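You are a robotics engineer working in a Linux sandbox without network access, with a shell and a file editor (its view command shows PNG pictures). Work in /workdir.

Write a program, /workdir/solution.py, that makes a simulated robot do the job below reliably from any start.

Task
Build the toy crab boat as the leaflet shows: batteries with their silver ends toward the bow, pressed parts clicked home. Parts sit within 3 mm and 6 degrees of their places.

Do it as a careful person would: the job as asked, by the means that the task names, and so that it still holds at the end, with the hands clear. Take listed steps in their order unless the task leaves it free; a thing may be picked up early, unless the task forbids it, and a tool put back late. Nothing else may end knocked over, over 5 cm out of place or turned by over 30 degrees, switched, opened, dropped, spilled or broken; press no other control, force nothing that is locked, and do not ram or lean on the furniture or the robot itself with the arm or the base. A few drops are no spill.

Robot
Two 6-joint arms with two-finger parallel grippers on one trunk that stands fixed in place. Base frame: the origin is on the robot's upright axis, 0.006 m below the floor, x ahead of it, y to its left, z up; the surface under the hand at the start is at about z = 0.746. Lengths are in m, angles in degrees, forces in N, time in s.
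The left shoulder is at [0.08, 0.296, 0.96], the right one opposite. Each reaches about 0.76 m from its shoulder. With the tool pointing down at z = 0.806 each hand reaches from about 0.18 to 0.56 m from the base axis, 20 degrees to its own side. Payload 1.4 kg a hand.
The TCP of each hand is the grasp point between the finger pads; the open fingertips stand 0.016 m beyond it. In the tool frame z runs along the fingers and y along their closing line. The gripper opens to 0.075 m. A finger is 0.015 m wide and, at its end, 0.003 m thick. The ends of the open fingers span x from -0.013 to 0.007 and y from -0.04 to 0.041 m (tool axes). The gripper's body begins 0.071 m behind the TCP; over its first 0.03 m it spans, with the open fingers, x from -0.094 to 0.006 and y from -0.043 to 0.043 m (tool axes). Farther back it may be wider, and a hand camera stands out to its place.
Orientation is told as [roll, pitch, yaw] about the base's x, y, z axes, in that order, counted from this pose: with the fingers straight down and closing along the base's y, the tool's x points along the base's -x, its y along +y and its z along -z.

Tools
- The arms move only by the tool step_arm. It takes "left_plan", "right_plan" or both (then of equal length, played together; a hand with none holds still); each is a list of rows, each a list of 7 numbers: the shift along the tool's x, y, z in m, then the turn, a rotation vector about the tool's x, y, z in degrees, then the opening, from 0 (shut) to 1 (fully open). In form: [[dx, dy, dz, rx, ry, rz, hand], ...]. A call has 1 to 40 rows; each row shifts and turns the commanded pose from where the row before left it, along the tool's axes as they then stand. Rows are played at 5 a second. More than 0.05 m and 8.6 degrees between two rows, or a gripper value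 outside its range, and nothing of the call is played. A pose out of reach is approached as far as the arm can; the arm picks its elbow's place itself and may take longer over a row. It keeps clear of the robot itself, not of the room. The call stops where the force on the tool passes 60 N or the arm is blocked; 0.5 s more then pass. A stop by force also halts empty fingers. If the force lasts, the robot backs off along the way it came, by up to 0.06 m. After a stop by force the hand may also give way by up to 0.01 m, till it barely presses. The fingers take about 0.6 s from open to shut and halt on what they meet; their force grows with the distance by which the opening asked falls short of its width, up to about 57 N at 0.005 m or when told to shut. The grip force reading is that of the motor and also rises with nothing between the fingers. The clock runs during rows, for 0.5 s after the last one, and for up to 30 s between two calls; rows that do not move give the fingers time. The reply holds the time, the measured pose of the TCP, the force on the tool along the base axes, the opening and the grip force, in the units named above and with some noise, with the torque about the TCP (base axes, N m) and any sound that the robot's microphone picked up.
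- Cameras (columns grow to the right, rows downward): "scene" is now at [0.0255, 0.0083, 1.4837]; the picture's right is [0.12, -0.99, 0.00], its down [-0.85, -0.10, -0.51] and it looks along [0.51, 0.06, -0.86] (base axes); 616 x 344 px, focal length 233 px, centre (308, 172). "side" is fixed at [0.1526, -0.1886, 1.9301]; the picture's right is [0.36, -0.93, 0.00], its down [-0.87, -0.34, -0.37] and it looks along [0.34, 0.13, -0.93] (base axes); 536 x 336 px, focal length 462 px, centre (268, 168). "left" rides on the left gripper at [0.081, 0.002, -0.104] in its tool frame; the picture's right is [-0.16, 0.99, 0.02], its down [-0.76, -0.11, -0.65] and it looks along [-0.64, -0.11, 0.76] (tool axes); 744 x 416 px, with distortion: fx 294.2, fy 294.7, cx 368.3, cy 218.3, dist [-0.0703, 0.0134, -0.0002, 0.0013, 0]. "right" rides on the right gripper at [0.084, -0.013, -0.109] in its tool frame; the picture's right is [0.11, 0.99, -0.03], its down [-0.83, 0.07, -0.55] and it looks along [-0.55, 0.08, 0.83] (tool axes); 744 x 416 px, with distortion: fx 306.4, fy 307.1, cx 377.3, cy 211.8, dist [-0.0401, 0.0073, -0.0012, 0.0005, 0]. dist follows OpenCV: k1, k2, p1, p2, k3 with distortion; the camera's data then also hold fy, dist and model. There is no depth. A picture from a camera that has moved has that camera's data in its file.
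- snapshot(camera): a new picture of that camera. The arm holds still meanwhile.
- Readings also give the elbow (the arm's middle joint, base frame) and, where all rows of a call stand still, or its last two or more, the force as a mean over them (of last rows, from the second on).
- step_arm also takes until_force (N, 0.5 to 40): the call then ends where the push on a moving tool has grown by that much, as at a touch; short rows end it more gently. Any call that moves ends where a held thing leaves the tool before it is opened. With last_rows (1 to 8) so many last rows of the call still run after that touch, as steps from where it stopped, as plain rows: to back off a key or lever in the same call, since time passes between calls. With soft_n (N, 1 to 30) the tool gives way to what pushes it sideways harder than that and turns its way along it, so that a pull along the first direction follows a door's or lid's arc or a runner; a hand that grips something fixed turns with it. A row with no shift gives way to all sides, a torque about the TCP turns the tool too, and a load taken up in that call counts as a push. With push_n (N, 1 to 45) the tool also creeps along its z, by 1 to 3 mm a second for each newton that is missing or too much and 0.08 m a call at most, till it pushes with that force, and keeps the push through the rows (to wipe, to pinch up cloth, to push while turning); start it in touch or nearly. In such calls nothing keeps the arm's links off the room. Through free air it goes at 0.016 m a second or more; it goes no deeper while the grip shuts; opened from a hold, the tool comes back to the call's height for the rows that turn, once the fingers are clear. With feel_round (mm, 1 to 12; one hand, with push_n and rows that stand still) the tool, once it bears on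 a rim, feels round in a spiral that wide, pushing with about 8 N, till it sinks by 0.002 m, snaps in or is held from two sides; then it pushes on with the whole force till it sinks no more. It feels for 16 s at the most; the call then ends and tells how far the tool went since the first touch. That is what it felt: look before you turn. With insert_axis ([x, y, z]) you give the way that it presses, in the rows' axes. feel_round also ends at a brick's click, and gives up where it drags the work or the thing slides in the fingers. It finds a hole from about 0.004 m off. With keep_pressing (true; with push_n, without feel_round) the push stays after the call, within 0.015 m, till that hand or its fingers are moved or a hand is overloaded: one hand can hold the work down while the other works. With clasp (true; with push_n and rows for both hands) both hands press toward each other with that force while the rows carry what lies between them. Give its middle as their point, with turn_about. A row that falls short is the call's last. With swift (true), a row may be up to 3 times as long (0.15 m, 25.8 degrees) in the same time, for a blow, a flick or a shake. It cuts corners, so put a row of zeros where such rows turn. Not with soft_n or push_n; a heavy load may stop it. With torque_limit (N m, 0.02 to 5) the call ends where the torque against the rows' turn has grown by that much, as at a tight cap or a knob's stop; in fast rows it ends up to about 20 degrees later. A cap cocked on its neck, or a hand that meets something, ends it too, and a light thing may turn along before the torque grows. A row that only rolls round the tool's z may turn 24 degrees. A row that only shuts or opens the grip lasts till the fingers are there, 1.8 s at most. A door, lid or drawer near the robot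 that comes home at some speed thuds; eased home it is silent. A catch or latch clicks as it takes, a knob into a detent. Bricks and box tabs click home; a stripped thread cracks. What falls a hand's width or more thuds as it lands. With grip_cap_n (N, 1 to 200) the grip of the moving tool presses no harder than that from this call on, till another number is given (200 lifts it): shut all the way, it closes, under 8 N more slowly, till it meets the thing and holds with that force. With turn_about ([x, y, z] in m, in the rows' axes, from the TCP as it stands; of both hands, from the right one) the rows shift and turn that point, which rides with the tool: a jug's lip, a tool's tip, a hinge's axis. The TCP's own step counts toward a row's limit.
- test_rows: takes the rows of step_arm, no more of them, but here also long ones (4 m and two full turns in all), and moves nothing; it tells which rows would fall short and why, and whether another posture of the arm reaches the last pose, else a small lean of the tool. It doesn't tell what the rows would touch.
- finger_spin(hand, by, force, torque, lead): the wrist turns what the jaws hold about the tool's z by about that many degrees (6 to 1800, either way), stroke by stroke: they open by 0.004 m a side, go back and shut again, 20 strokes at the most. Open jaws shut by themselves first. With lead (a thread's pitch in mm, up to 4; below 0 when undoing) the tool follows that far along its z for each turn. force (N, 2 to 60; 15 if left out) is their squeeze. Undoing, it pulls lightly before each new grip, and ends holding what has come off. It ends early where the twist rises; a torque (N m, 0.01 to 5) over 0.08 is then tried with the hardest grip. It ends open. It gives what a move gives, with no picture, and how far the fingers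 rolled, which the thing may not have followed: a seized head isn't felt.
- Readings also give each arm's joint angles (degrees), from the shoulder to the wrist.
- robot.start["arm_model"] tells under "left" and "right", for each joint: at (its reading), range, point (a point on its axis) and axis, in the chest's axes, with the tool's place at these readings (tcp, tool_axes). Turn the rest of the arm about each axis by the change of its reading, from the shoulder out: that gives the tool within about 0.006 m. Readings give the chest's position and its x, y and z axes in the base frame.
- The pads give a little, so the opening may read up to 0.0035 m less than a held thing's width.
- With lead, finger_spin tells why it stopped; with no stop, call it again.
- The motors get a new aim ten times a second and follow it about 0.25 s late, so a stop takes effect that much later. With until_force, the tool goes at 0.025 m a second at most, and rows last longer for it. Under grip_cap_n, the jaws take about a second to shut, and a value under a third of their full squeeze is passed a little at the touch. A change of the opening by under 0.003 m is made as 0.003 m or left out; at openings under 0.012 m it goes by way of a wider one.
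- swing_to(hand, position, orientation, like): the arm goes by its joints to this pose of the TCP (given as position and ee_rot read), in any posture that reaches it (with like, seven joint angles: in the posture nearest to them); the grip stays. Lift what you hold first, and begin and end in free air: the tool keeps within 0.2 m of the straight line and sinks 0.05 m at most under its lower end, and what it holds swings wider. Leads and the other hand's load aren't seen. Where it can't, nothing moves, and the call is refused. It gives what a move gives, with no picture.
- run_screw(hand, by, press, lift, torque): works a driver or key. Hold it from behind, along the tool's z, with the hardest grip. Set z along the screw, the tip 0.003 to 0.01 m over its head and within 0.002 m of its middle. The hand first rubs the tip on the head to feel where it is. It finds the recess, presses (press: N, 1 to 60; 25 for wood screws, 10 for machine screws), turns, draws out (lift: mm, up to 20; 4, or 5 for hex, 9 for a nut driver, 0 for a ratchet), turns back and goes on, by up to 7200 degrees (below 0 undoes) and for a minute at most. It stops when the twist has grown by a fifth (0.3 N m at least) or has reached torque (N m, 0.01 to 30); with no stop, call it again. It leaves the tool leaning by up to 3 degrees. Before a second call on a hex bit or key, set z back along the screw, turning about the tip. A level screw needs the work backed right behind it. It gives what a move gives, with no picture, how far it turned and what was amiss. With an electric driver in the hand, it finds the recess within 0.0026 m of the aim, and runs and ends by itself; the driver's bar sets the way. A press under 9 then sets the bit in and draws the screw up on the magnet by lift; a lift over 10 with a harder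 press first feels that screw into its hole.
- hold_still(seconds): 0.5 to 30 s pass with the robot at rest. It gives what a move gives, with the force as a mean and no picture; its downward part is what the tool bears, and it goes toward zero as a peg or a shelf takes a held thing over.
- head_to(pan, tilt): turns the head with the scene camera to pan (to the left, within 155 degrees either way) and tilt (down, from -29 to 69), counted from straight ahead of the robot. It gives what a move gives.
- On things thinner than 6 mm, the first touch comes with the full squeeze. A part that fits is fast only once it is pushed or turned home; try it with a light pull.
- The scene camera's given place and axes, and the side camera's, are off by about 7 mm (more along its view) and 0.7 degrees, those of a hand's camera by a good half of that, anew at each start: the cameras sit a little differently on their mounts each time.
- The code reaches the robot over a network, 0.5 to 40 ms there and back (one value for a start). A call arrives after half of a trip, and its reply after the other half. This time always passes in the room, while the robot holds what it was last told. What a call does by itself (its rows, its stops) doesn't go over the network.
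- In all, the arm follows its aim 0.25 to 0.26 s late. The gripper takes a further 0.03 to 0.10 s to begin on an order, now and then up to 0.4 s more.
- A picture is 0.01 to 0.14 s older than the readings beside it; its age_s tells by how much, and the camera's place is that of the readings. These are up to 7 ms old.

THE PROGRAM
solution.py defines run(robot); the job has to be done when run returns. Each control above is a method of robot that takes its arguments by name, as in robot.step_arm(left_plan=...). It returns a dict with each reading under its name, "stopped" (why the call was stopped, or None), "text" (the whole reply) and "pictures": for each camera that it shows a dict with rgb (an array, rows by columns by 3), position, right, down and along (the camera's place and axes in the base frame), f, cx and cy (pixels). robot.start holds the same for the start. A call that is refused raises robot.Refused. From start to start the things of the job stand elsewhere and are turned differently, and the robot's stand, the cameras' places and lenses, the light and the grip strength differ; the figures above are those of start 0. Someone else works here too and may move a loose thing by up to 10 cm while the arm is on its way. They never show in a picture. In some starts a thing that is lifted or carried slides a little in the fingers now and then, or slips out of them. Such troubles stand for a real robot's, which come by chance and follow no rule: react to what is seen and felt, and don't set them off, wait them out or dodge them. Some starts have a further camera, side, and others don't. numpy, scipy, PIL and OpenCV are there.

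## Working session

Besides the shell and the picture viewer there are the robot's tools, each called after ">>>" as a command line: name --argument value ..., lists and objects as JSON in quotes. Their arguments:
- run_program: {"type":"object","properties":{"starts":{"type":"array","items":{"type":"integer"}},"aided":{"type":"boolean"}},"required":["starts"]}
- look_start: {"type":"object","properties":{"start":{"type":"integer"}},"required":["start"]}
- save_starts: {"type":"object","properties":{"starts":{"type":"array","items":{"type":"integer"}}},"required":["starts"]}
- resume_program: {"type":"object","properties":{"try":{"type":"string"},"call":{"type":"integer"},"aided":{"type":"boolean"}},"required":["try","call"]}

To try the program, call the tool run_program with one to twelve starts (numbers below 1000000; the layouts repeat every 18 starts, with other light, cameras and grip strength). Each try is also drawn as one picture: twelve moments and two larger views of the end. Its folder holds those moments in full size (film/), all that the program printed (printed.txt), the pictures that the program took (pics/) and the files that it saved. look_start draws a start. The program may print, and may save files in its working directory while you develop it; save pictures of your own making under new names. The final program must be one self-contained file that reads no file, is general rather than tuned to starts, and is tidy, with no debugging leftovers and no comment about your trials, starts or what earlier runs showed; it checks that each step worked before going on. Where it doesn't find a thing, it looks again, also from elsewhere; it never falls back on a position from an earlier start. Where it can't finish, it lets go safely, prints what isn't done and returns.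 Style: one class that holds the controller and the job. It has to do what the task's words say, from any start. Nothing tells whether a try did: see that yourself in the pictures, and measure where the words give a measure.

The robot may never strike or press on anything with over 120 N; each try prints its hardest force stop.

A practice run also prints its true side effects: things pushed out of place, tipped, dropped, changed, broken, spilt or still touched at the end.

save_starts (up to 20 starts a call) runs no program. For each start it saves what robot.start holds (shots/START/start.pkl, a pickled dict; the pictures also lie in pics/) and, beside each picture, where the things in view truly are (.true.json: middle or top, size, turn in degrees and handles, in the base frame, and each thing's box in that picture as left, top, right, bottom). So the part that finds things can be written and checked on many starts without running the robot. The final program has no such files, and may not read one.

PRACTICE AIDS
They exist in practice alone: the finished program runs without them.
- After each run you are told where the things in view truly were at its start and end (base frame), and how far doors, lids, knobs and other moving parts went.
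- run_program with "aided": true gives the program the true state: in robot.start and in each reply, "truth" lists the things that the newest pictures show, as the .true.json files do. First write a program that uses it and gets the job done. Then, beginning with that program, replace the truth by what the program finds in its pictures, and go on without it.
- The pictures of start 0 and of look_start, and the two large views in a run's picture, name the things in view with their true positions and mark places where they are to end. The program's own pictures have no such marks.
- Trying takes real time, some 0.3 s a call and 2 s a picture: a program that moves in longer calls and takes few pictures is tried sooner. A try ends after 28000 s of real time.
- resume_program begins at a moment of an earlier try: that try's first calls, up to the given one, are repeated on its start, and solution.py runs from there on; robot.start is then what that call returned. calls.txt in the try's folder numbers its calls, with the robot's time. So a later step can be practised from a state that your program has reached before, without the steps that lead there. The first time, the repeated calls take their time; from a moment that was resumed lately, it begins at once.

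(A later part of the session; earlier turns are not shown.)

View /workdir/runs/059_start105/film.png

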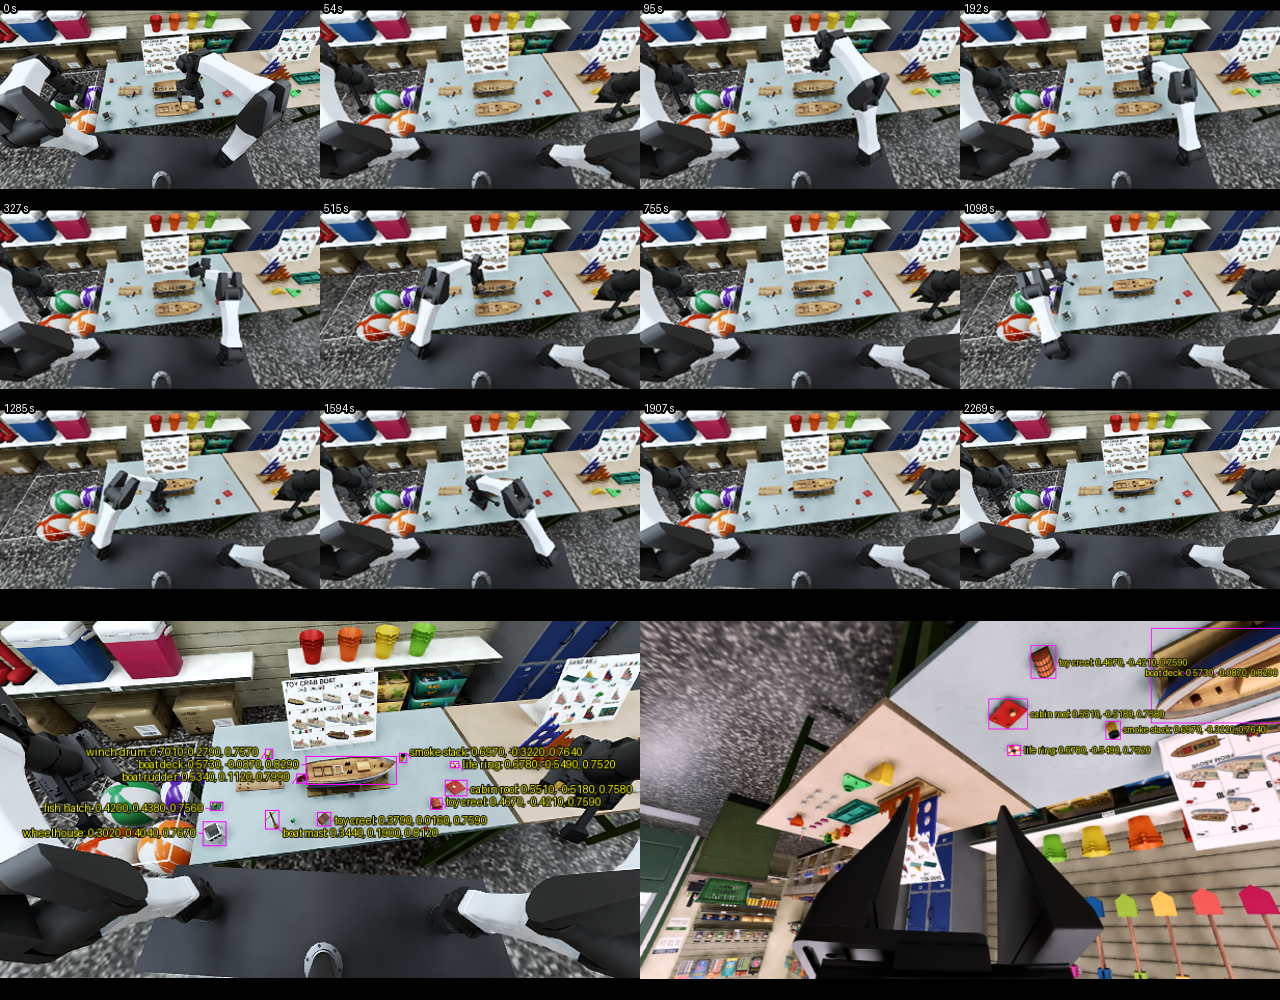

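```bash
cd /workdir && ls runs/059_start105 && ls runs/059_start105/pics | wc -l; cat dev/cl.py; tail -5 runs/059_start105/calls.txt | cut -c1-300
```

```text
calls.txt
film
film.png
pics
printed.txt
solution.py
318
import sys
L=[l.split() for l in open(f'/workdir/runs/{sys.argv[1]}/calls.txt')];a,b=int(sys.argv[2]),int(sys.argv[3]);o=''
for p,l in zip(L,L[1:]):
    n=int(l[0])
    if a<=n<b:
        if n%25==0: o+='\n%d@%.0f '%(n,float(l[1]))
        d=float(l[1])-float(p[1])
        o+={'snapshot':'P','swing_to':'w'}.get(l[3],' %.1f'%d if d<10 else ' %.0f'%d)
print(o)
1005 2259.7 s step_arm
1006 2261.2 s step_arm
1007 2263.5 s step_arm
1008 2268.1 s step_arm
1009 2268.8 s swing_to
```

```bash
cd /workdir && cp -r runs/059_start105 /workdir/keep105; python3 dev/cl.py 059_start105 400 1010; ls runs/059_start105/pics | grep png | tr '\n' ' '; ls runs/059_start105/film; grep -c snapshot runs/059_start105/calls.txt
```

```text
400@780  7.6wP 1.7 1.2 1.7 0.9 1.8 1.5 2.3 6.4w 5.6wP 2.0 1.5 1.1 1.1 1.1 2.6 1.3 2.0 5.5w
425@826  1.3 6.7wPP 2.0PP 1.8 1.1 1.2 1.7 1.7 6.2w 1.6 1.5 1.5 1.5 1.5 1.0 1.5 1.4 2.3P
450@869  5.7w 3.6wP 2.0 1.5 2.3 1.4 1.9 4.3w 1.5 9.2wPP 1.8 1.1PP 1.7 1.8 1.3 1.9
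475@911  1.0 1.5 1.6 2.3PP 7.8w 3.2wP 2.0 1.5 2.6 1.3 2.3ww 1.8 1.5 2.3 2.0wP 5.0
500@954 wP 4.6wP 1.9 1.6 2.5 1.3 2.0 4.8w 1.5 5.3wPP 2.1 1.1 1.1PP 2.2 1.1 1.1
525@991  1.1 1.2 1.7 0.7 5.0w 1.5 1.5 1.5 1.5 1.6 1.5 0.9 1.4 1.3 2.4P 7.2w 3.8wP 2.0 1.5 1.2
550@1034  1.1 1.1 1.1 1.2 1.1 1.1 1.1 2.8 1.3 1.9 4.2ww 6.1wP 8.2wP 9.0wP 12 0.9w
575@1091 P 6.9wP 29wP 2.0 1.5 2.5 1.4 2.1 7.7wP 2.6 1.8 0.9 1.5 1.6 2.3 6.0w 5.8w
600@1170 P 5.6wP 30w 6.3wP 2.0 1.5 2.3 1.3 2.0 6.2wP 1.8 1.7 0.9 1.4 1.5 2.3 18w
625@1258 P 1.9 1.6 1.1 1.1 1.1 1.2 1.1 1.1 2.5 1.4 1.9 2.2wP 1.7 1.8 0.9 1.5 1.6 2.3 18wP 1.9
650@1309  1.5 2.4 1.3 1.9 1.4wP 1.8 1.7 1.0 1.7 1.6 2.3 26wP 2.0 1.5 2.6 1.3 1.9 6.6wP 1.7
675@1374  1.8 0.9 1.4 1.5 2.3 24w 5.0wP 2.0 1.1 1.5 1.2 1.1 1.1 2.6 1.3 1.9 3.5wP 1.8 1.7 0.9
700@1434  1.4 1.5 2.3 23w 4.6wP 2.0 1.5 1.1 1.1 1.2 2.5 1.3 2.0 2.0wP 1.8 1.7 1.0 1.5 1.5 2.4
725@1514  22w 5.6wP 1.9 1.5 1.2 1.1 2.5 1.3 2.0 1.6wP 1.8 1.6 0.9 1.9 1.6 2.3 29wP 1.9
750@1578  1.1 1.6 1.1 1.1 1.1 2.6 1.3 2.0 5.0wP 1.8 1.5 1.0 1.5 1.5 2.4 23wP 2.0 1.5 1.1 1.1 1.2
775@1636  1.1 2.3 1.3 2.0 2.8wP 2.7 1.7 0.9 1.4 1.5 2.4 23w 4.8wP 1.9 1.6 1.1 2.3 1.3 2.0 2.4
800@1698 wP 1.8 1.7 1.0 1.5 1.6 2.3 32wP 2.0 1.5 3.0 1.3 2.0 1.6wP 1.8 1.7 1.0 1.5 1.6 2.3
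825@1791  28wP 1.9 1.5 2.6 1.3 1.9 3.6wP 2.0 1.7 0.9 1.4 1.5 2.3 31w 6.0wP 2.0 1.5 1.1
850@1860  1.2 2.3 1.3 2.0 2.0wP 1.8 1.8 0.9 1.5 1.6 2.3 29w 4.6wP 2.0 1.5 2.5 1.4 1.9 4.9w
875@1928 P 2.0 1.7 0.9 1.6 1.5 2.4 24w 4.8wP 2.0 1.5 1.1 1.2 1.1 1.1 1.1 1.1 2.6 1.3 2.0 2.2w
900@1987 P 1.8 1.7 0.9 1.6 1.5 2.4 15wP 1.7 1.5 1.3 2.3 1.3 2.0 4.8wP 2.5 1.7 0.9 1.6 1.5 2.4
925@2066  28w 5.4wP 2.0 1.5 1.1 1.2 1.1 1.1 2.3 1.4 1.9 4.2wP 1.8 1.7 0.9 1.6 1.5 2.3 27w
950@2134  5.0wP 1.9 1.5 1.2 1.1 1.1 1.1 1.2 2.3 1.3 2.0 1.6wP 1.8 1.7 1.0 1.5 1.5 2.4 29wP
975@2193  2.0 1.1 1.5 2.6 1.3 2.0 3.2wP 1.8 1.7 0.9 1.4 1.5 2.3 24wP 2.0 1.5 1.1 2.6 1.3 1.9 3.6
1000@2254 wP 1.7 1.6 0.9 1.6 1.5 2.3 4.6w
000_left.png 000_right.png 000_scene.png 000_side.png 007_left.png 010_left.png 012_left.png 014_left.png 017_left.png 019_left.png 022_left.png 024_left.png 027_left.png 029_left.png 031_left.png 034_left.png 036_left.png 038_left.png 041_left.png 043_left.png 047_right.png 050_right.png 052_right.png 054_right.png 057_right.png 059_right.png 062_right.png 064_right.png 067_right.png 069_right.png 071_right.png 074_right.png 076_right.png 078_right.png 081_right.png 083_right.png 089_left.png 099_left.png 1001_left.png 1013_right.png 1026_right.png 1035_right.png 1044_right.png 1053_right.png 1063_right.png 114_right.png 129_right.png 130_left.png 139_right.png 140_left.png 147_right.png 148_left.png 154_right.png 169_right.png 173_right.png 177_right.png 184_right.png 196_right.png 209_left.png 212_left.png 216_left.png 224_left.png 234_left.png 247_left.png 248_right.png 253_left.png 254_right.png 265_left.png 266_right.png 283_left.png 286_left.png 290_left.png 306_left.png 307_right.png 316_left.png 317_right.png 328_left.png 329_right.png 341_left.png 342_right.png 360_left.png 361_right.png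 367_left.png 369_left.png 371_left.png 377_left.png 389_right.png 401_right.png 402_left.png 407_right.png 408_left.png 428_right.png 434_left.png 444_left.png 457_right.png 471_right.png 472_left.png 474_right.png 475_left.png 493_right.png 498_left.png 510_left.png 511_right.png 514_left.png 515_right.png 524_left.png 525_right.png 530_right.png 544_right.png 547_right.png 550_right.png 561_right.png 562_left.png 567_right.png 568_left.png 588_right.png 593_left.png 613_left.png 616_left.png 619_left.png 623_left.png 627_left.png 630_left.png 638_left.png 650_right.png 653_right.png 658_left.png 667_left.png 676_left.png 690_left.png 700_left.png 708_left.png 718_left.png 726_left.png 737_right.png 750_right.png 761_left.png 772_left.png 784_right.png 794_right.png 803_right.png 816_right.png 825_right.png 837_right.png 849_left.png 858_left.png 867_left.png 875_left.png 885_left.png 893_left.png 904_right.png 914_right.png 926_left.png 934_left.png 945_right.png 959_right.png 969_right.png 978_right.png 989_left.png 00_0s.png
01_54s.png
02_95s.png
03_192s.png
04_327s.png
05_515s.png
06_755s.png
07_1098s.png
08_1285s.png
09_1594s.png
10_1907s.png
11_2269s.png
155
```

```bash
cd /workdir && cat src/62_look.py
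```

```text
    # ------------------------------------------------------------ looking

    def snapshot(self, arm):
        """A picture from an arm's camera, with the state of both arms."""
        reply = self.robot.snapshot(camera=arm.hand)
        self.listen(reply)
        view = new_view(reply["pictures"][arm.hand])
        view.hand, view.arms = arm.hand, dict(zip(self.arms, copies(self.arms.values())))
        return view

    def look(self, arm):
        """A picture from an arm's camera, with the pose that the calibrated arm gives it."""
        view = self.snapshot(arm)
        frames = arm_frames(arm.root, self.posture(arm))
        view.pose = frames[6] @ arm.mount
        outward = np.r_[unit((frames[3] - frames[1])[:3, 3]) @ view.pose[:3, :3], 0, 0, 0] * reach_doubt(arm.joints)
        view.slack = np.diag(np.repeat([0.7, 0.002], 3) ** 2) + np.outer(outward, outward)
        view.robot = [body for one in self.arms.values() for body in self.bodies_of(one, one is arm)]
        view.white, view.odds = arm.white, arm.odds
        return view

    def park(self, arm):
        """Takes an arm out of the way; the other one goes first if it has to."""
        for one in (arm, self.other(arm), arm):
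            parked = mirrored(one.hand, PARKED)
            if not one.held and (abs(self.posture(one) - parked).max() < 6 or self.travel(one, parked)) and one is arm:
                return

    def others(self, *without):
        return [thing for thing in self.scene() if not among(thing, without)]

    def look_at(self, points, part, count, distance, views=()):
        """Adds so many pictures of the points to the views, from different sides; the part hides nothing."""
        views = list(views)
        arm = min((arm for arm in self.arms.values() if not arm.held),
                  key=lambda arm: length(points.mean(0) - arm.root[:3, 3]))
        arm.asked = 0
        self.park(self.other(arm))
        for _ in range(count):
            plan = plan_view(arm, points, self.others(part), self.obstacles(arm), [view.pose[:3, 3] for view in views],
                             distance, self.rng)
            if plan.posture is not None and self.travel(arm, plan.posture):
                views.append(self.look(arm))
        return views

    def close_views(self, part, views=()):
        """Makes up two close pictures of a part."""
        points = carry(part.pose, surface_points(part.mesh, 24)[0])
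        return self.look_at(points, part, 2 - len(views), 120 + part.mesh.radius, views) if len(views) < 2 else views

    def spots_round(self, part, middle, reach, spacing):
        """Places within reach of a point on which a part could lie."""
        spots = grid(middle - reach, middle + reach, spacing).reshape(-1, 3)
        spots = spots[inside(self.top, spots) > 0]
        spots[:, 2], owners = ground_under(spots, self.others(part))
        return spots[np.array([thing.kind != "leaflet" for thing in self.others(part)] + [True])[owners]]

    def search(self, part, views, middle, reach):
        """Seeks a part within reach of a point, however it may lie."""
        scene, spots = self.others(part), self.spots_round(part, middle, reach, 12 if part.kind in BIG else 4)
        for view in views:
            index_colours(view, self.top, scene)
        found = []
        for rests, count, lean in ((part.rests[:2], 8, 0), (part.rests, 20, 10)):
            if not found or found[0].score < 0.52:
                found += filter(None, [find_thing(views, part, spots, scene, rests, self.rng, count, lean)])
        return max(found, key=lambda one: one.score, default=None)

    def inspect(self, part, place):
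        """Takes two close looks at a place where a part may lie, and fits the part to them."""
        part.pose = place
        views = self.close_views(part)
        if not views:
            return views
        if (abs(carry(inverse(self.named("hull").pose), place[:3, 3])[:2]) < (230, 70)).all():
            self.see_boat(views, part)
        found = best_mimic(views, part, fitted(views, part, place, self.others(part), 4), self.others(part), 4)
        if found.score < 0.55:
            rival = self.search(part, views, carry(place, part.mesh.middle), 14)
            found = rival if rival and rival.score > found.score + 0.08 else found
        mistakable = part.kind == "ballast" or carry(found.pose, part.mesh.corners)[:, 2].min() > 3
        part.pose, part.sure = found.pose, found.score > (0.45 if mistakable else 0.36)
        return views

    def locate(self, part):
        """Looks where a part should be, then round that place, and at last all over the table."""
        place, views = part.pose, []
        middle = self.named("hull").pose[:3, 3] + 100 * X if place is None else carry(place, part.mesh.middle)
        if place is not None:
            views = self.inspect(part, place)
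        cells = grid((300, -600), (750, 650), 200).reshape(-1, 3)
        cells = cells[length(cells - middle).argsort()]
        for cell, reach in [(middle, 50), (middle, 140)] + [(cell, 120) for cell in cells]:
            spots = self.spots_round(part, cell, reach, reach / 6) + 6 * Z
            if part.sure or len(spots) < 20:
                continue
            part.pose, views = place, views[-4:]
            for _ in range(1 if reach < 100 else 3):
                unseen = ~view_ranks(views[-2:], spots, self.others(part), 2).any(0) if views else []
                views = self.look_at(spots[unseen] if np.sum(unseen) > 8 else spots, part, 1, 130 + reach / 2, views)
            found = views and self.search(part, views, cell, reach)
            views += self.inspect(part, found.pose) if found else []
        part.pose = part.pose if part.sure else place
        return part.sure

    def see_boat(self, views, part):
        """Fits the boat, which slides on its slipway, to pictures that were taken for a part."""
        boat = [thing for thing in self.others(part) if thing.fitted]
        hull = boat[0]
        for _ in range(3):
            cameras, places, fits = [view.pose for view in views], np.array([thing.pose for thing in boat]), []
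            for ahead in (0, -7, 7):
                place_all(views + boat, [*cameras, *pose(at=ahead * hull.pose[:3, 0]) @ places])
                movers = camera_movers(views) + [(boat, upright_spread(hull.pose, 4, 0.2, 0.2, 1))]
                fit = fit_edges(views, self.scene() + [TABLE], boat, movers, (20, 12, 6), lights=LIGHTS)
                fits.append((fit.scores @ fit.counts / (fit.counts.sum() + 60), [one.pose for one in views + boat]))
            score, best = max(fits, key=lambda fit: fit[0])
            place_all(views + boat, best if score > 0.25 else [*cameras, *places])
            if apart(hull.pose, places[0])[0] < 4:
                break

    def refit(self, part, views, spread, base=None, held=False):
        """Fits a part to new pictures, and with it the boat, by the base that the part goes on.

        A held part rides with the first view."""
        bodies, movers = [part], camera_movers(views) + [([part], spread)]
        if held:
            movers[0][0].append(part)
        if base:
            bodies.append(base)
            boat = [thing for thing in self.others(part) if thing.fitted]
            movers.append((boat, upright_spread(boat[0].pose, 1, 0.3, 0.3, 0.5)))
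        focus = None if part.kind in BIG else carry(part.pose, part.mesh.middle * (1, 1, 0))
        raised = carry(part.pose, part.mesh.corners)[:, 2].min() > 3
        reaches = (18, 10, 5, 3)[bool(base) or all(np.trace(view.slack) < 4 for view in views):]
        return fit_edges(views, self.scene() + [TABLE], bodies, movers, reaches, focus=focus,
                         lights=LIGHTS[:4 if raised else 1])

    def best_fit(self, part, views, guesses, base, held=False, more=(), enough=0):
        """Fits a part from each guess (a doubt, a pose and its spread), and from more while none is good enough.

        The part, the views and the boat stay as the best fit leaves them."""
        movers, fits = views + self.scene(), []
        before = [one.pose for one in movers]
        for doubt, place, spread in [*guesses, *more]:
            if len(fits) < len(guesses) or max(fit.score for fit in fits) < enough:
                place_all(movers + [part], before + [place])
                score = self.refit(part, views, spread, base, held).scores[0]
                fits.append(Record(score=score - doubt, doubt=doubt, places=[one.pose for one in movers]))
        best = max(fits, key=lambda fit: fit.score)
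        place_all(movers, best.places)
        return best
```

```bash
cd /workdir && cat > dev/sheet.py <<'E'
import sys,glob,cv2,numpy as np
d=sys.argv[1];ns=sys.argv[2:];ims=[]
for n in ns:
    f=glob.glob(f'{d}/pics/{int(n):03d}_*.png')[0];im=cv2.imread(f);im=cv2.resize(im,(620,347),interpolation=cv2.INTER_AREA);cv2.putText(im,f.split('/')[-1],(5,18),0,.6,(0,255,255),2);ims.append(im)
while len(ims)%3: ims.append(ims[0]*0)
cv2.imwrite('/tmp/sheet.jpg',np.vstack([np.hstack(ims[i:i+3]) for i in range(0,len(ims),3)]))
E
python3 dev/sheet.py keep105 444 498 530 544 547 550 561 562 567 568 588 593; python3 dev/cl.py 059_start105 80 400; cat keep105/pics/588_right.json
```

```text
wP 1.8 1.1 1.2 1.5 1.0 1.4 1.5 2.3 4.9w 5.4wP 1.9 1.2 1.5 1.1 2.5
100@184  1.4 1.9 5.5w 1.6 6.1wPP 3.3 1.1 1.1 1.2 1.1 1.1 1.1PP 2.3 0.9 1.4 1.3 2.3PP
125@255  36w 3.4wP 1.9 1.5 1.1 2.6 1.3 2.6ww 1.6 1.5 2.3 6.5wP 7.9wP 33wP
150@329  2.0 1.5 1.1 1.2 1.1 1.1P 1.3 1.1 1.1 1.1 1.2 2.5 1.3 2.0 6.0wP 1.8 1.1 1.8 0.9 1.6 1.5 2.3
175@370  5.8w 4.8wP 5.7wP 7.6wP 2.0 1.5 2.5 1.4 1.9 2.4wP 1.9 1.6 0.9 1.6 1.5 2.3
200@424  11wP 2.0 1.5 1.1 2.6 1.3 1.9 8.7w 1.6 5.3wPP 6.1 1.2 1.1PP 5.8 1.3 1.1 1.1
225@471  1.2 1.1 1.1 1.1 1.2 1.1PP 1.7 1.7 1.3 1.6 5.0w 1.5 1.5 1.6 1.5 1.5 0.9 1.4 1.5 2.4P 5.2
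250@508 wP 6.2wP 1.9 1.6 1.1 1.1 1.1 1.2 1.1 1.9 1.3 2.0 1.8w 1.6 4.8wPP 7.8 1.1 1.1
275@551  1.2 1.1 1.1 1.2PP 1.8 1.2 1.1 1.1 1.3 1.1 1.4 1.1 1.1 1.1PP 1.8 1.2 1.1 1.1 1.2 1.3 1.1
300@576  1.1 1.2 1.1PP 3.0 1.2 1.1 1.1 1.1 1.1 1.2 1.1 1.1 1.2 1.1 1.9 1.5 1.0 1.5 1.6 2.3PP 25
325@629 w 5.4wP 1.8P 1.5P 2.2 1.3 2.0 8.6wP 1.8 1.7 0.9 1.4 1.5 2.3 5.0w 5.8wP
350@677  2.0 1.5 2.5 1.4 1.9 5.8w 1.5 5.9wPP 1.9 1.1 1.1 1.1PP 1.8 1.1 1.1 1.2 1.1 1.2 1.7
375@715  1.3 1.8 5.4w 1.5 1.5 1.6 1.5 0.9 1.6 1.3 2.4P 20w 5.6wP 1.9 1.5 1.2 1.1 2.1 1.4 1.9
{"position": [0.4384, -0.1747, 0.9525], "right": [-0.2906, 0.9533, 0.0813], "down": [0.5122, 0.0833, 0.8549], "along": [0.8082, 0.2901, -0.5125], "f": 281.5, "cx": 371.9, "cy": 208.7, "fy": 282.0, "dist": [-0.0776, 0.0144, -0.0005, -0.0013, 0], "model": "radial", "age_s": 0.022}
```

View /tmp/sheet.jpg

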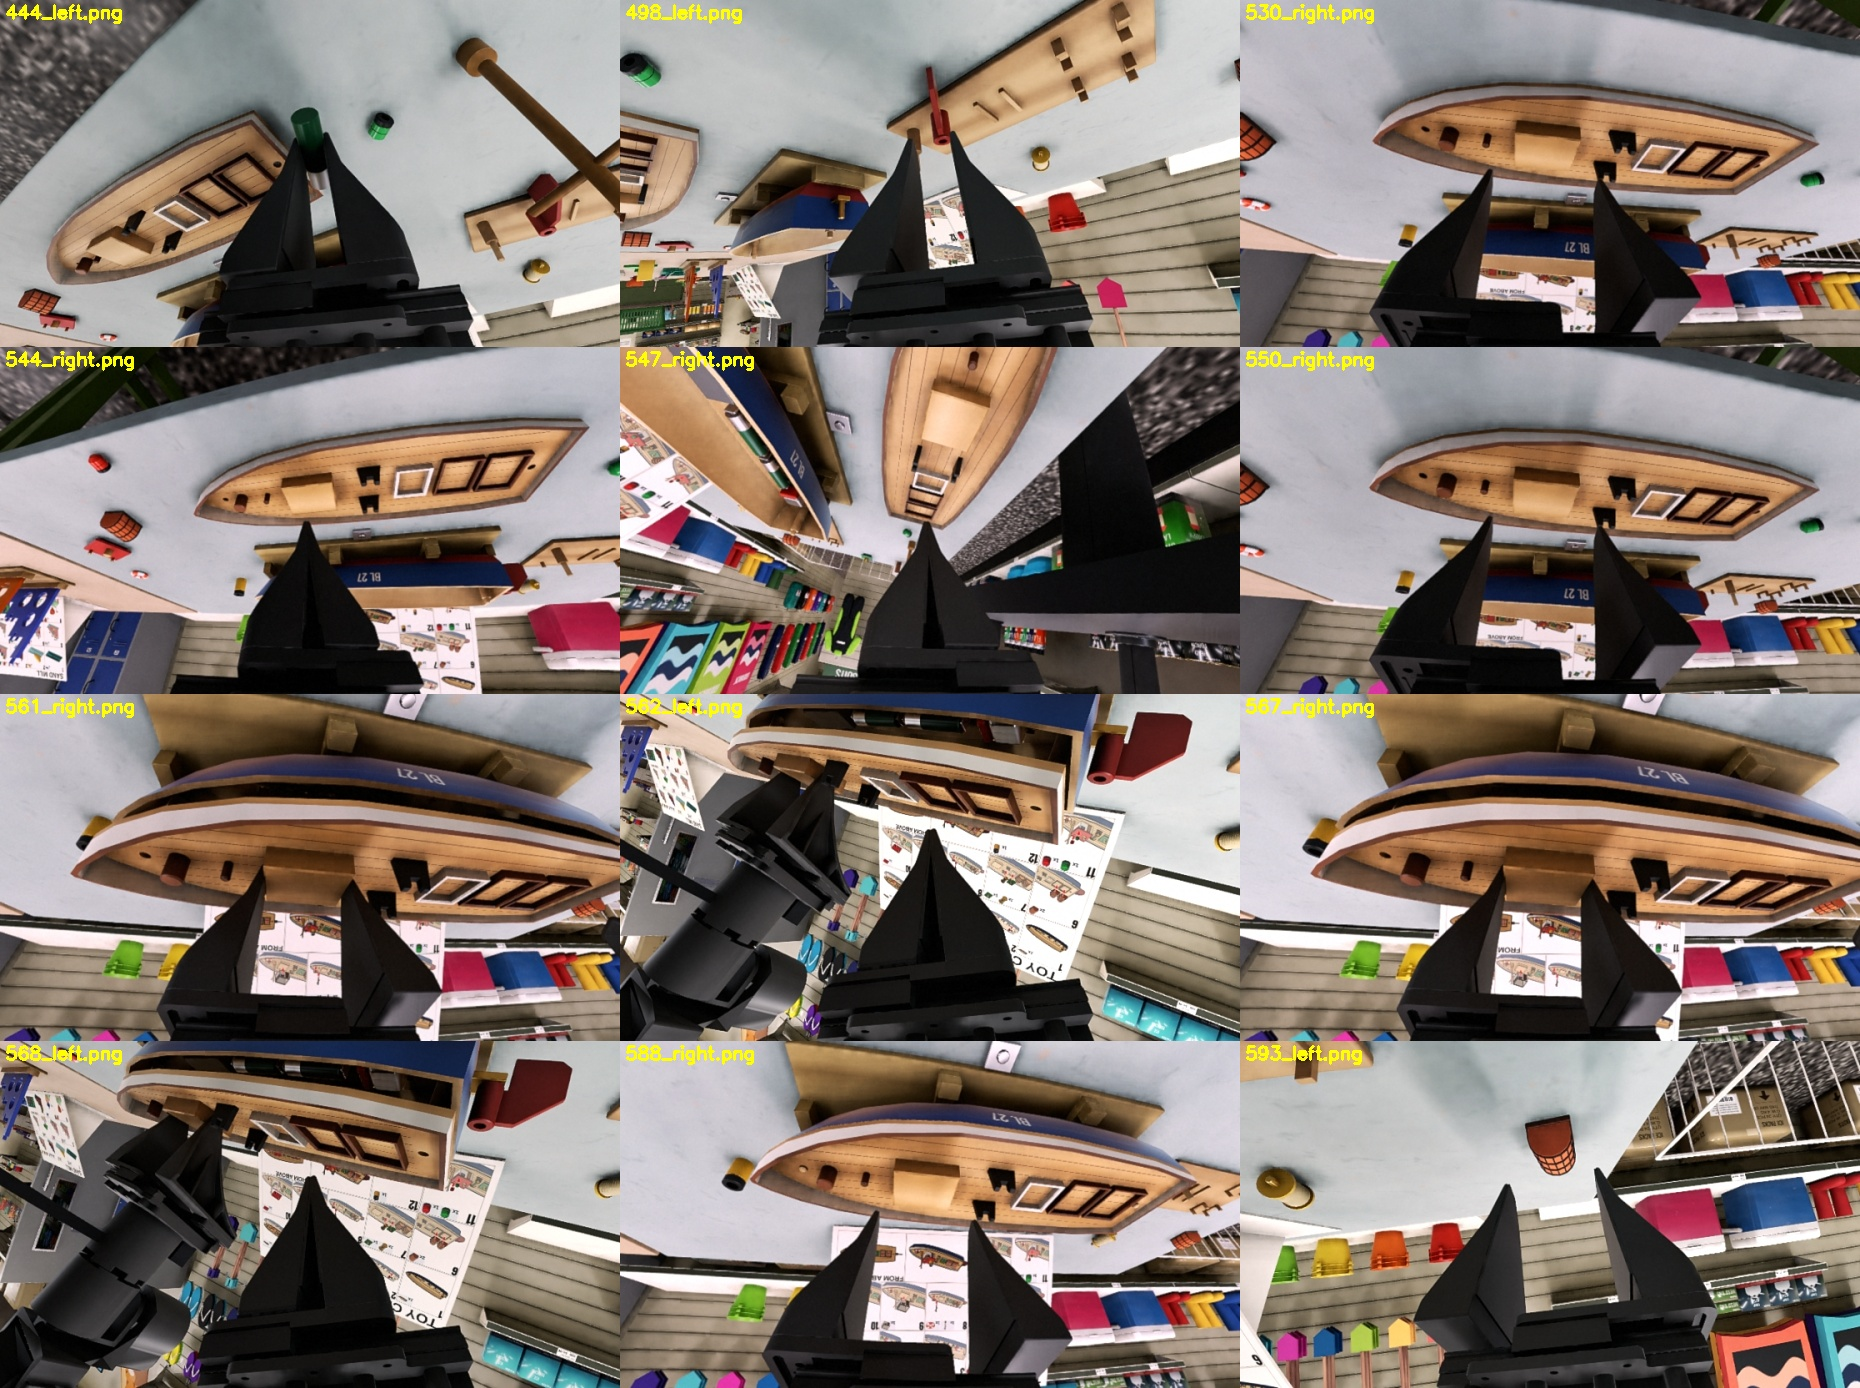

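```bash
cd /workdir && python3 dev/sheet.py keep105 613 616 619 623 627 630 638 650 653 658 667 676 690 700 737
```

```text
(no output)
```

View /tmp/sheet.jpg

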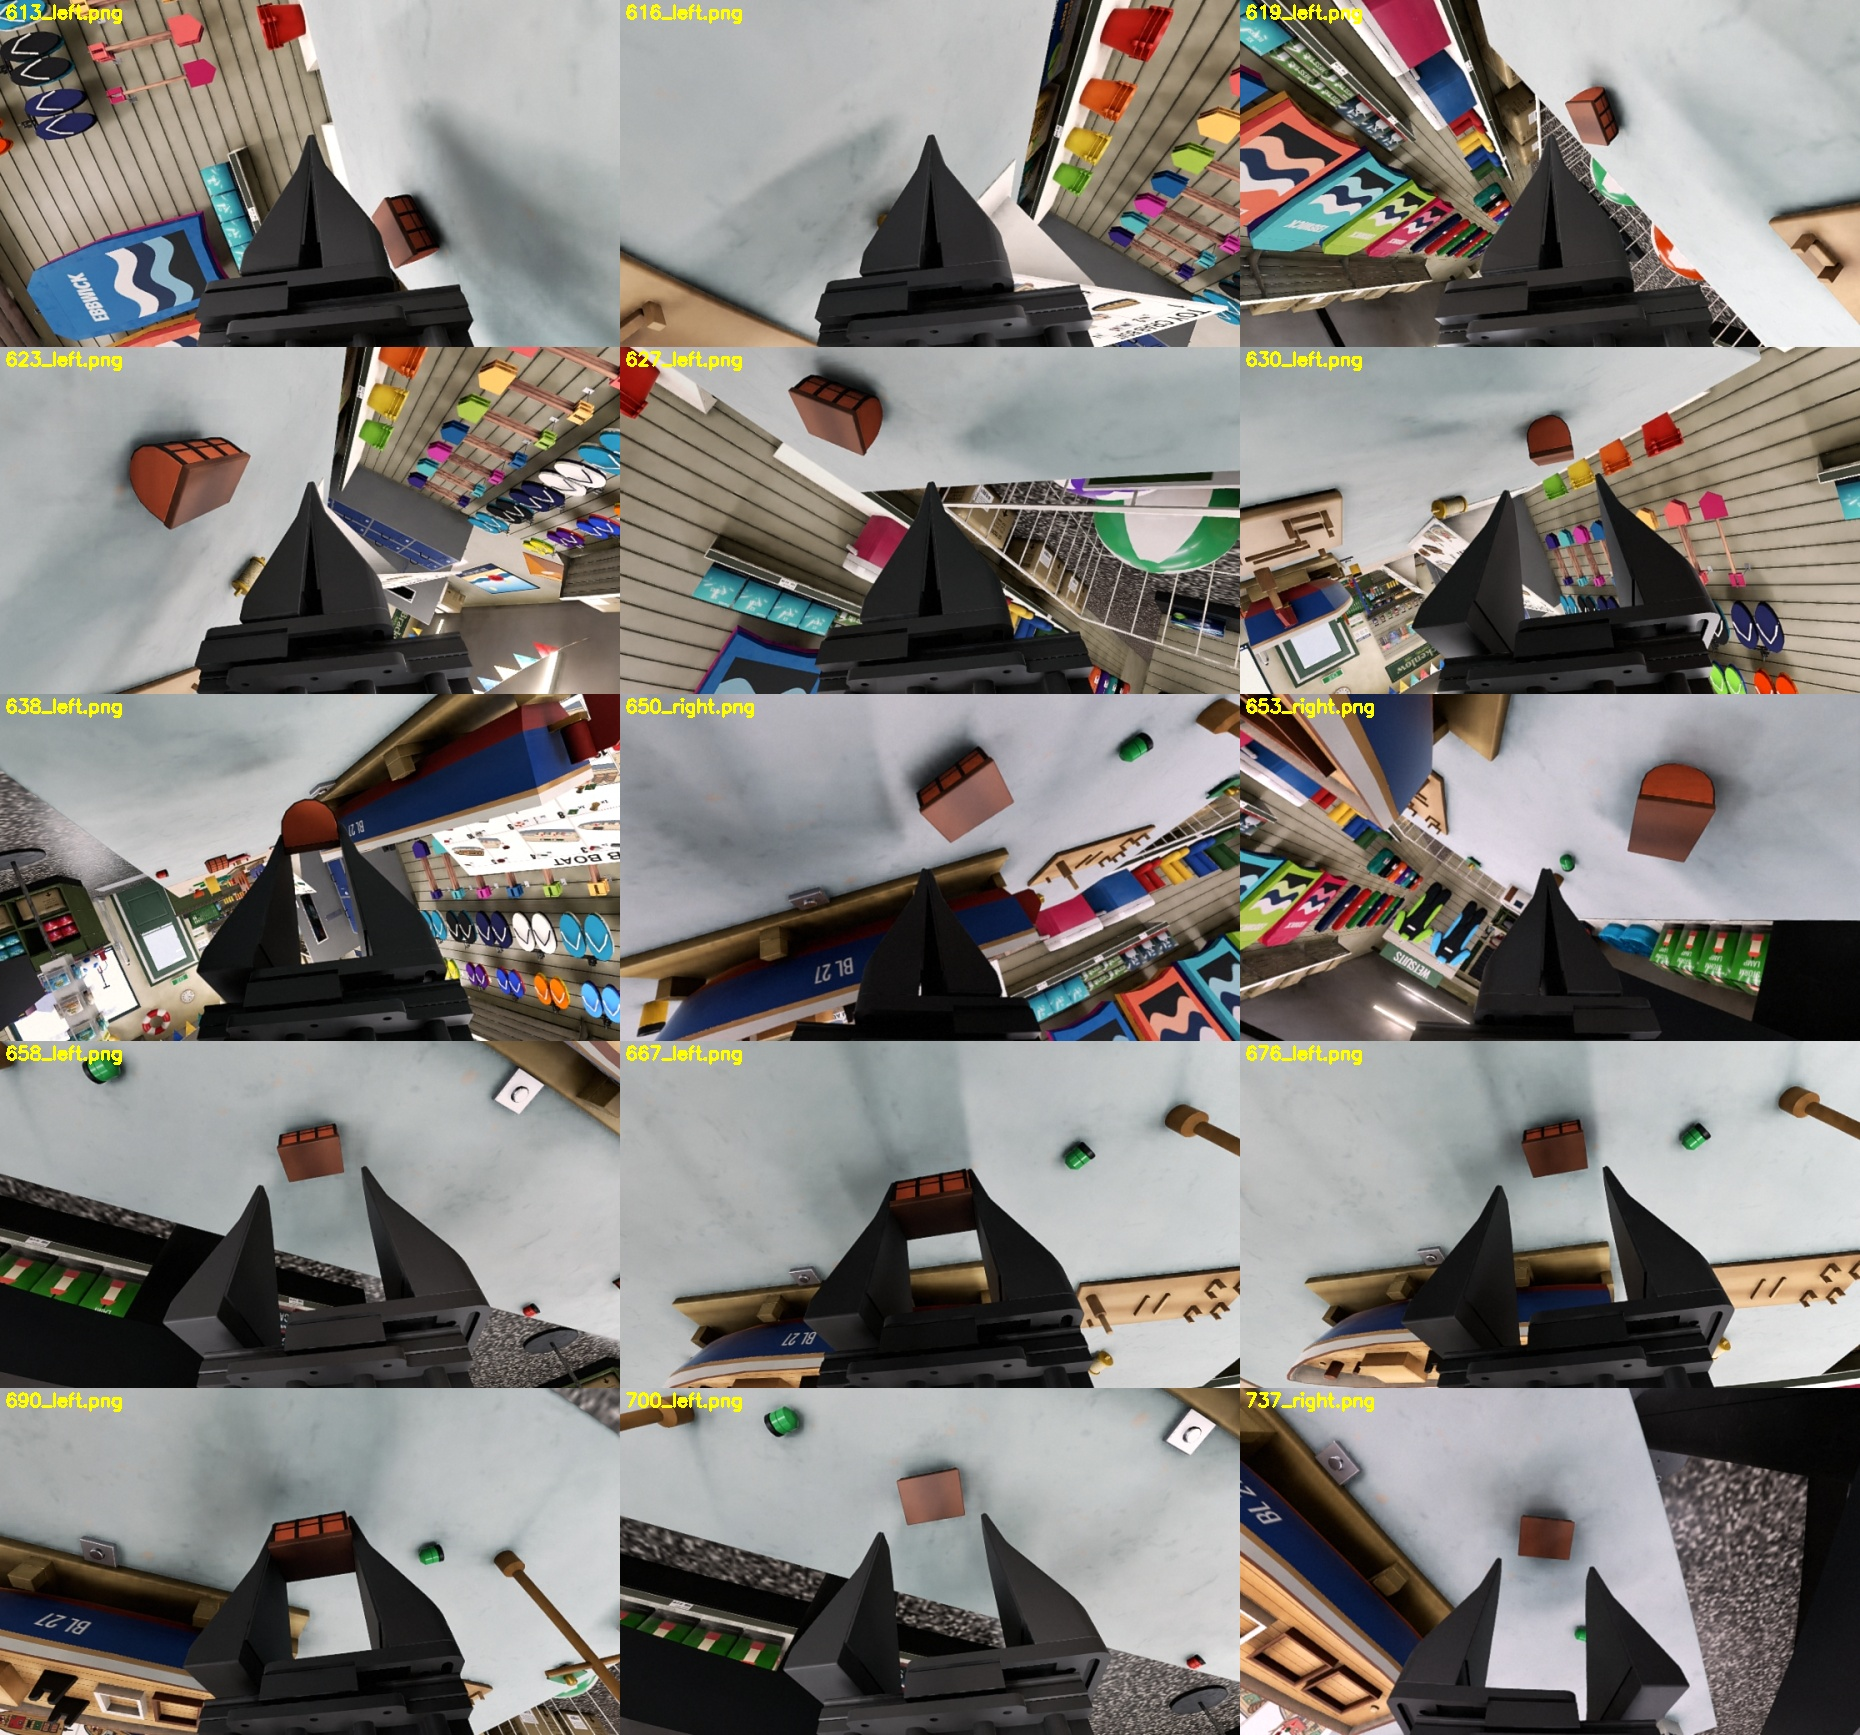

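```bash
cd /workdir && python3 - <<'E'
import cv2,numpy as np,glob
ims=[]
for n in (498,544,550,588,638,650,667,1063):
    f=glob.glob(f'keep105/pics/{n:03d}_*.png')[0];im=cv2.imread(f)[::-1,::-1].copy();im=(255*(im/255)**.7).astype(np.uint8);im=cv2.resize(im,None,fx=1.25,fy=1.25,interpolation=cv2.INTER_CUBIC);cv2.putText(im,str(n),(5,18),0,.6,(0,255,255),2);ims.append(im)
cv2.imwrite('/tmp/sheet.jpg',np.vstack([np.hstack(ims[i:i+2]) for i in range(0,len(ims),2)]))
E
sed -n '/def hull_shape/,/^def deck_shape/p' src/35_shapes.py; grep -n "slipway" src/*.py; sed -n '/def free_stops/,/^def /p;/def link_costs/,/^def /p' src/50_plan.py; grep -n "rests" src/*.py
```

```text
def hull_shape():
    floor, rim, stern, inside, wall = 25.5, 69.4, -180.1, -175.8, 3.9
    shell = [waterline(20, 0.632, 0, stern, 138), waterline(35.6, 0.885, 0, stern, 156.0),
             waterline(rim, 1.004, 0, stern, 179.6), waterline(rim, 1, wall, inside, 177.3),
             waterline(40, 9 / 10, wall, inside, 158), waterline(floor, 2 / 3, wall, inside, 140)]
    wide, slot, tall, bed, thick, kerb, high = 10.2, 7.4, 36.6, 29.1, 2.8, 2.6, 30.4
    saddle = [(0, floor), (wide, floor), (wide, tall), (slot, tall), (slot, bed), (0, bed)]
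    post, pin, span, plate, contact, tab = 5.4, 2.7, 17.0, 26.8, 9.2, 40.6
    cells = (-66.2, -6.1)
    return [loft(shell, ["oxide", "blue", "wood", "wood", "wood"]),
            fence("black", -122.2, 36.5, 30.4, kerb, floor, high), fence("wood", 58.0, 60.2, 30.2, kerb, floor, high),
            *[slab("black", saddle, -thick, thick, shift(x + end) @ turn(Z, a) @ ALONG_Y, (9, floor + 1))
              for x in cells for end in (-span, span) for a in (90, -90)],
            *[block("steel", x + end, 0, 3 / 2, contact, floor, tab) for x in cells for end in (-plate, plate)],
            *[solid for x in (-165.4, 145.1) for solid in (rod("wood", post, floor, rim, shift(x)),
                                                           peg("wood", x, 0, pin, rim, 77, 1))],
            peg("brass", -190.5, 0, 2.8, 40, 59.2, 1), block("brass", -188, 0, 16, 13.6, 35.7, 40.4)]


def slipway_shape():
    return [block("slipway", -17.7, 0, 344.9, 129.4, 0, 8.2), block("slipway", -177.8, 0, 12.1, 66.3, 8, 22.0),
            *[block("steel", -10.0, y, 23.7, 26.3, 0, 3.8) for y in (-78.6, 77.6)]]


def deck_shape():
src/30_mesh.py:9:    "slipway": (-0.98, 0.087, 0.129, 0.51, 0.04, 0.028),
src/35_shapes.py:33:def slipway_shape():
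src/35_shapes.py:34:    return [block("slipway", -17.7, 0, 344.9, 129.4, 0, 8.2), block("slipway", -177.8, 0, 12.1, 66.3, 8, 22.0),
src/35_shapes.py:160:    "hull on slipway": design(hull_shape() + slipway_shape()),
src/35_shapes.py:162:    "slipway": design(slipway_shape()),
src/45_find.py:5:BIG = ("hull on slipway", "hull", "slipway", "deck", "rack")
src/45_find.py:87:              (("wood", .6), ("slipway", .1), ("table", .1), ("brown", .1), ("blue", .05), ("black", .05)))
src/62_look.py:107:        """Fits the boat, which slides on its slipway, to pictures that were taken for a part."""
src/63_survey.py:63:        """Finds the hull on its slipway, the deck and the rack, and by them the kit's size; tells whether it did."""
src/63_survey.py:65:        for kinds, stretch in ((["hull on slipway", "hull", "slipway"], 0.06), (["deck"] * 2, 0.02),
def link_costs(arms, part, stops, ends, rise, obstacles=None):
    """For each stop in the open, about what it costs to move a part between there and one of the ends."""
    grips, costs = part.grips, np.full(len(stops), np.inf)
    for arm in arms:
        options, least = grip_options(arm, grips, ends, rise), np.full(len(grips.costs), np.inf)
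        order = np.argsort(options.cost + grips.costs[options.grip])
        if not obstacles:
            np.minimum.at(least, options.grip, options.cost + 3)
        for number in np.r_[order[:200], order[200::len(order) // 300 + 1]]:
            if options.cost[number] + 4 < least[options.grip[number]]:
                check_option(arm, grips, options, number, obstacles, (4,))
                least[options.grip[number]] = min(least[options.grip[number]], options.cost[number])
        for number, stop in enumerate(stops if np.isfinite(least).any() else ()):
            there = grip_options(arm, grips, stop @ lookalikes(part, 20), LIFT, np.isfinite(least))
            costs[number] = np.min(there.cost + (least + grips.costs)[there.grip], initial=costs[number])
    return costs


def free_stops(part, rests, top, obstacles, rng, count):
def free_stops(part, rests, top, obstacles, rng, count):
    """Random poses in which a part can be put down on the table, clear of everything."""
    spots = np.c_[rng.triangular((200, -520), (380, 0), (650, 520), (30000, 2)), np.zeros(30000)]
    stops = pose(at=spots) @ turn(Z, rng.uniform(0, 360, len(spots))) @ rests[rng.integers(len(rests), size=len(spots))]
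    points, big = surface_points(part.mesh, 150)[0], part.kind in BIG
    may_roll = part.axis is not None or part.kind == "mast"
    stops = stops[inside(top, spots) > 45 + 1.4 * part.mesh.radius * may_roll]
    for some in (points[::25], points):
        placed = carry(stops, some)
        clear = obstacles[1].query(placed * (1, 1, 0.2), distance_upper_bound=18 if big else 22)[0].min(1)
        stops = stops[np.isinf(clear) & (inside(top, placed).min(1) > (-15 if big else 25))][:8 * count]
    return stops[:count]


def reachable_tools(arm, points, obstacles, rng, count):
src/35_shapes.py:187:    thing.rests = resting_poses(thing)
src/35_shapes.py:210:    rests = np.array([pose(Rotation.align_vectors([Z], [up])[0].as_matrix()) for up in ups])
src/35_shapes.py:211:    middles = carry(rests, thing.mesh.middle)
src/35_shapes.py:212:    return shift(-middles[:, 0], -middles[:, 1], -carry(rests, corners)[..., 2].min(1)) @ rests
src/45_find.py:218:def likely_poses(views, thing, spots, bodies, rests, rng, count, lean):
src/45_find.py:226:    poses = pose(at=spots)[:, None] @ pairs(yaws, rests)
src/45_find.py:233:                     if lying % len(rests) == way % len(rests))
src/45_find.py:235:        alike[way % len(rests)::len(rests)] |= rivals > 4
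src/45_find.py:260:    ups = (thing.rests[:, 2, :3] @ lookalikes(thing, 2)[:, :3, :3]).reshape(-1, 3) @ place[:3, :3].T
src/45_find.py:287:def find_thing(views, thing, spots, scene, rests, rng, count=8, lean=0, stretch=1e-6):
src/45_find.py:290:    for place, rough in zip(*likely_poses(views, thing, spots, scene, rests, rng, count, lean)) if len(spots) else ():
src/50_plan.py:290:def free_stops(part, rests, top, obstacles, rng, count):
src/50_plan.py:293:    stops = pose(at=spots) @ turn(Z, rng.uniform(0, 360, len(spots))) @ rests[rng.integers(len(rests), size=len(spots))]
src/62_look.py:64:        for rests, count, lean in ((part.rests[:2], 8, 0), (part.rests, 20, 10)):
src/62_look.py:66:                found += filter(None, [find_thing(views, part, spots, scene, rests, self.rng, count, lean)])
src/63_survey.py:71:            found = find_thing(views, thing, spots, scene, thing.rests[:1], self.rng, stretch=stretch)
src/63_survey.py:94:            rests = part.rests if thorough else part.rests[:DESIGNS[part.kind].usual]
src/63_survey.py:96:            finds = [find_thing(views, part, spots[patches == patch], self.scene(), rests, self.rng)
src/64_handle.py:214:        """Leans a part that rests on its seat's rim this way and that, ever harder, till it has sunk to that depth."""
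src/66_job.py:50:        lying = angle(starts[:, None, 2, :3], part.rests[:, 2, :3]).min(0).argmin()
src/66_job.py:51:        stops = free_stops(part, part.rests[sorted({0, lying})], self.top, obstacles, self.rng, 200)
```

View /tmp/sheet.jpg

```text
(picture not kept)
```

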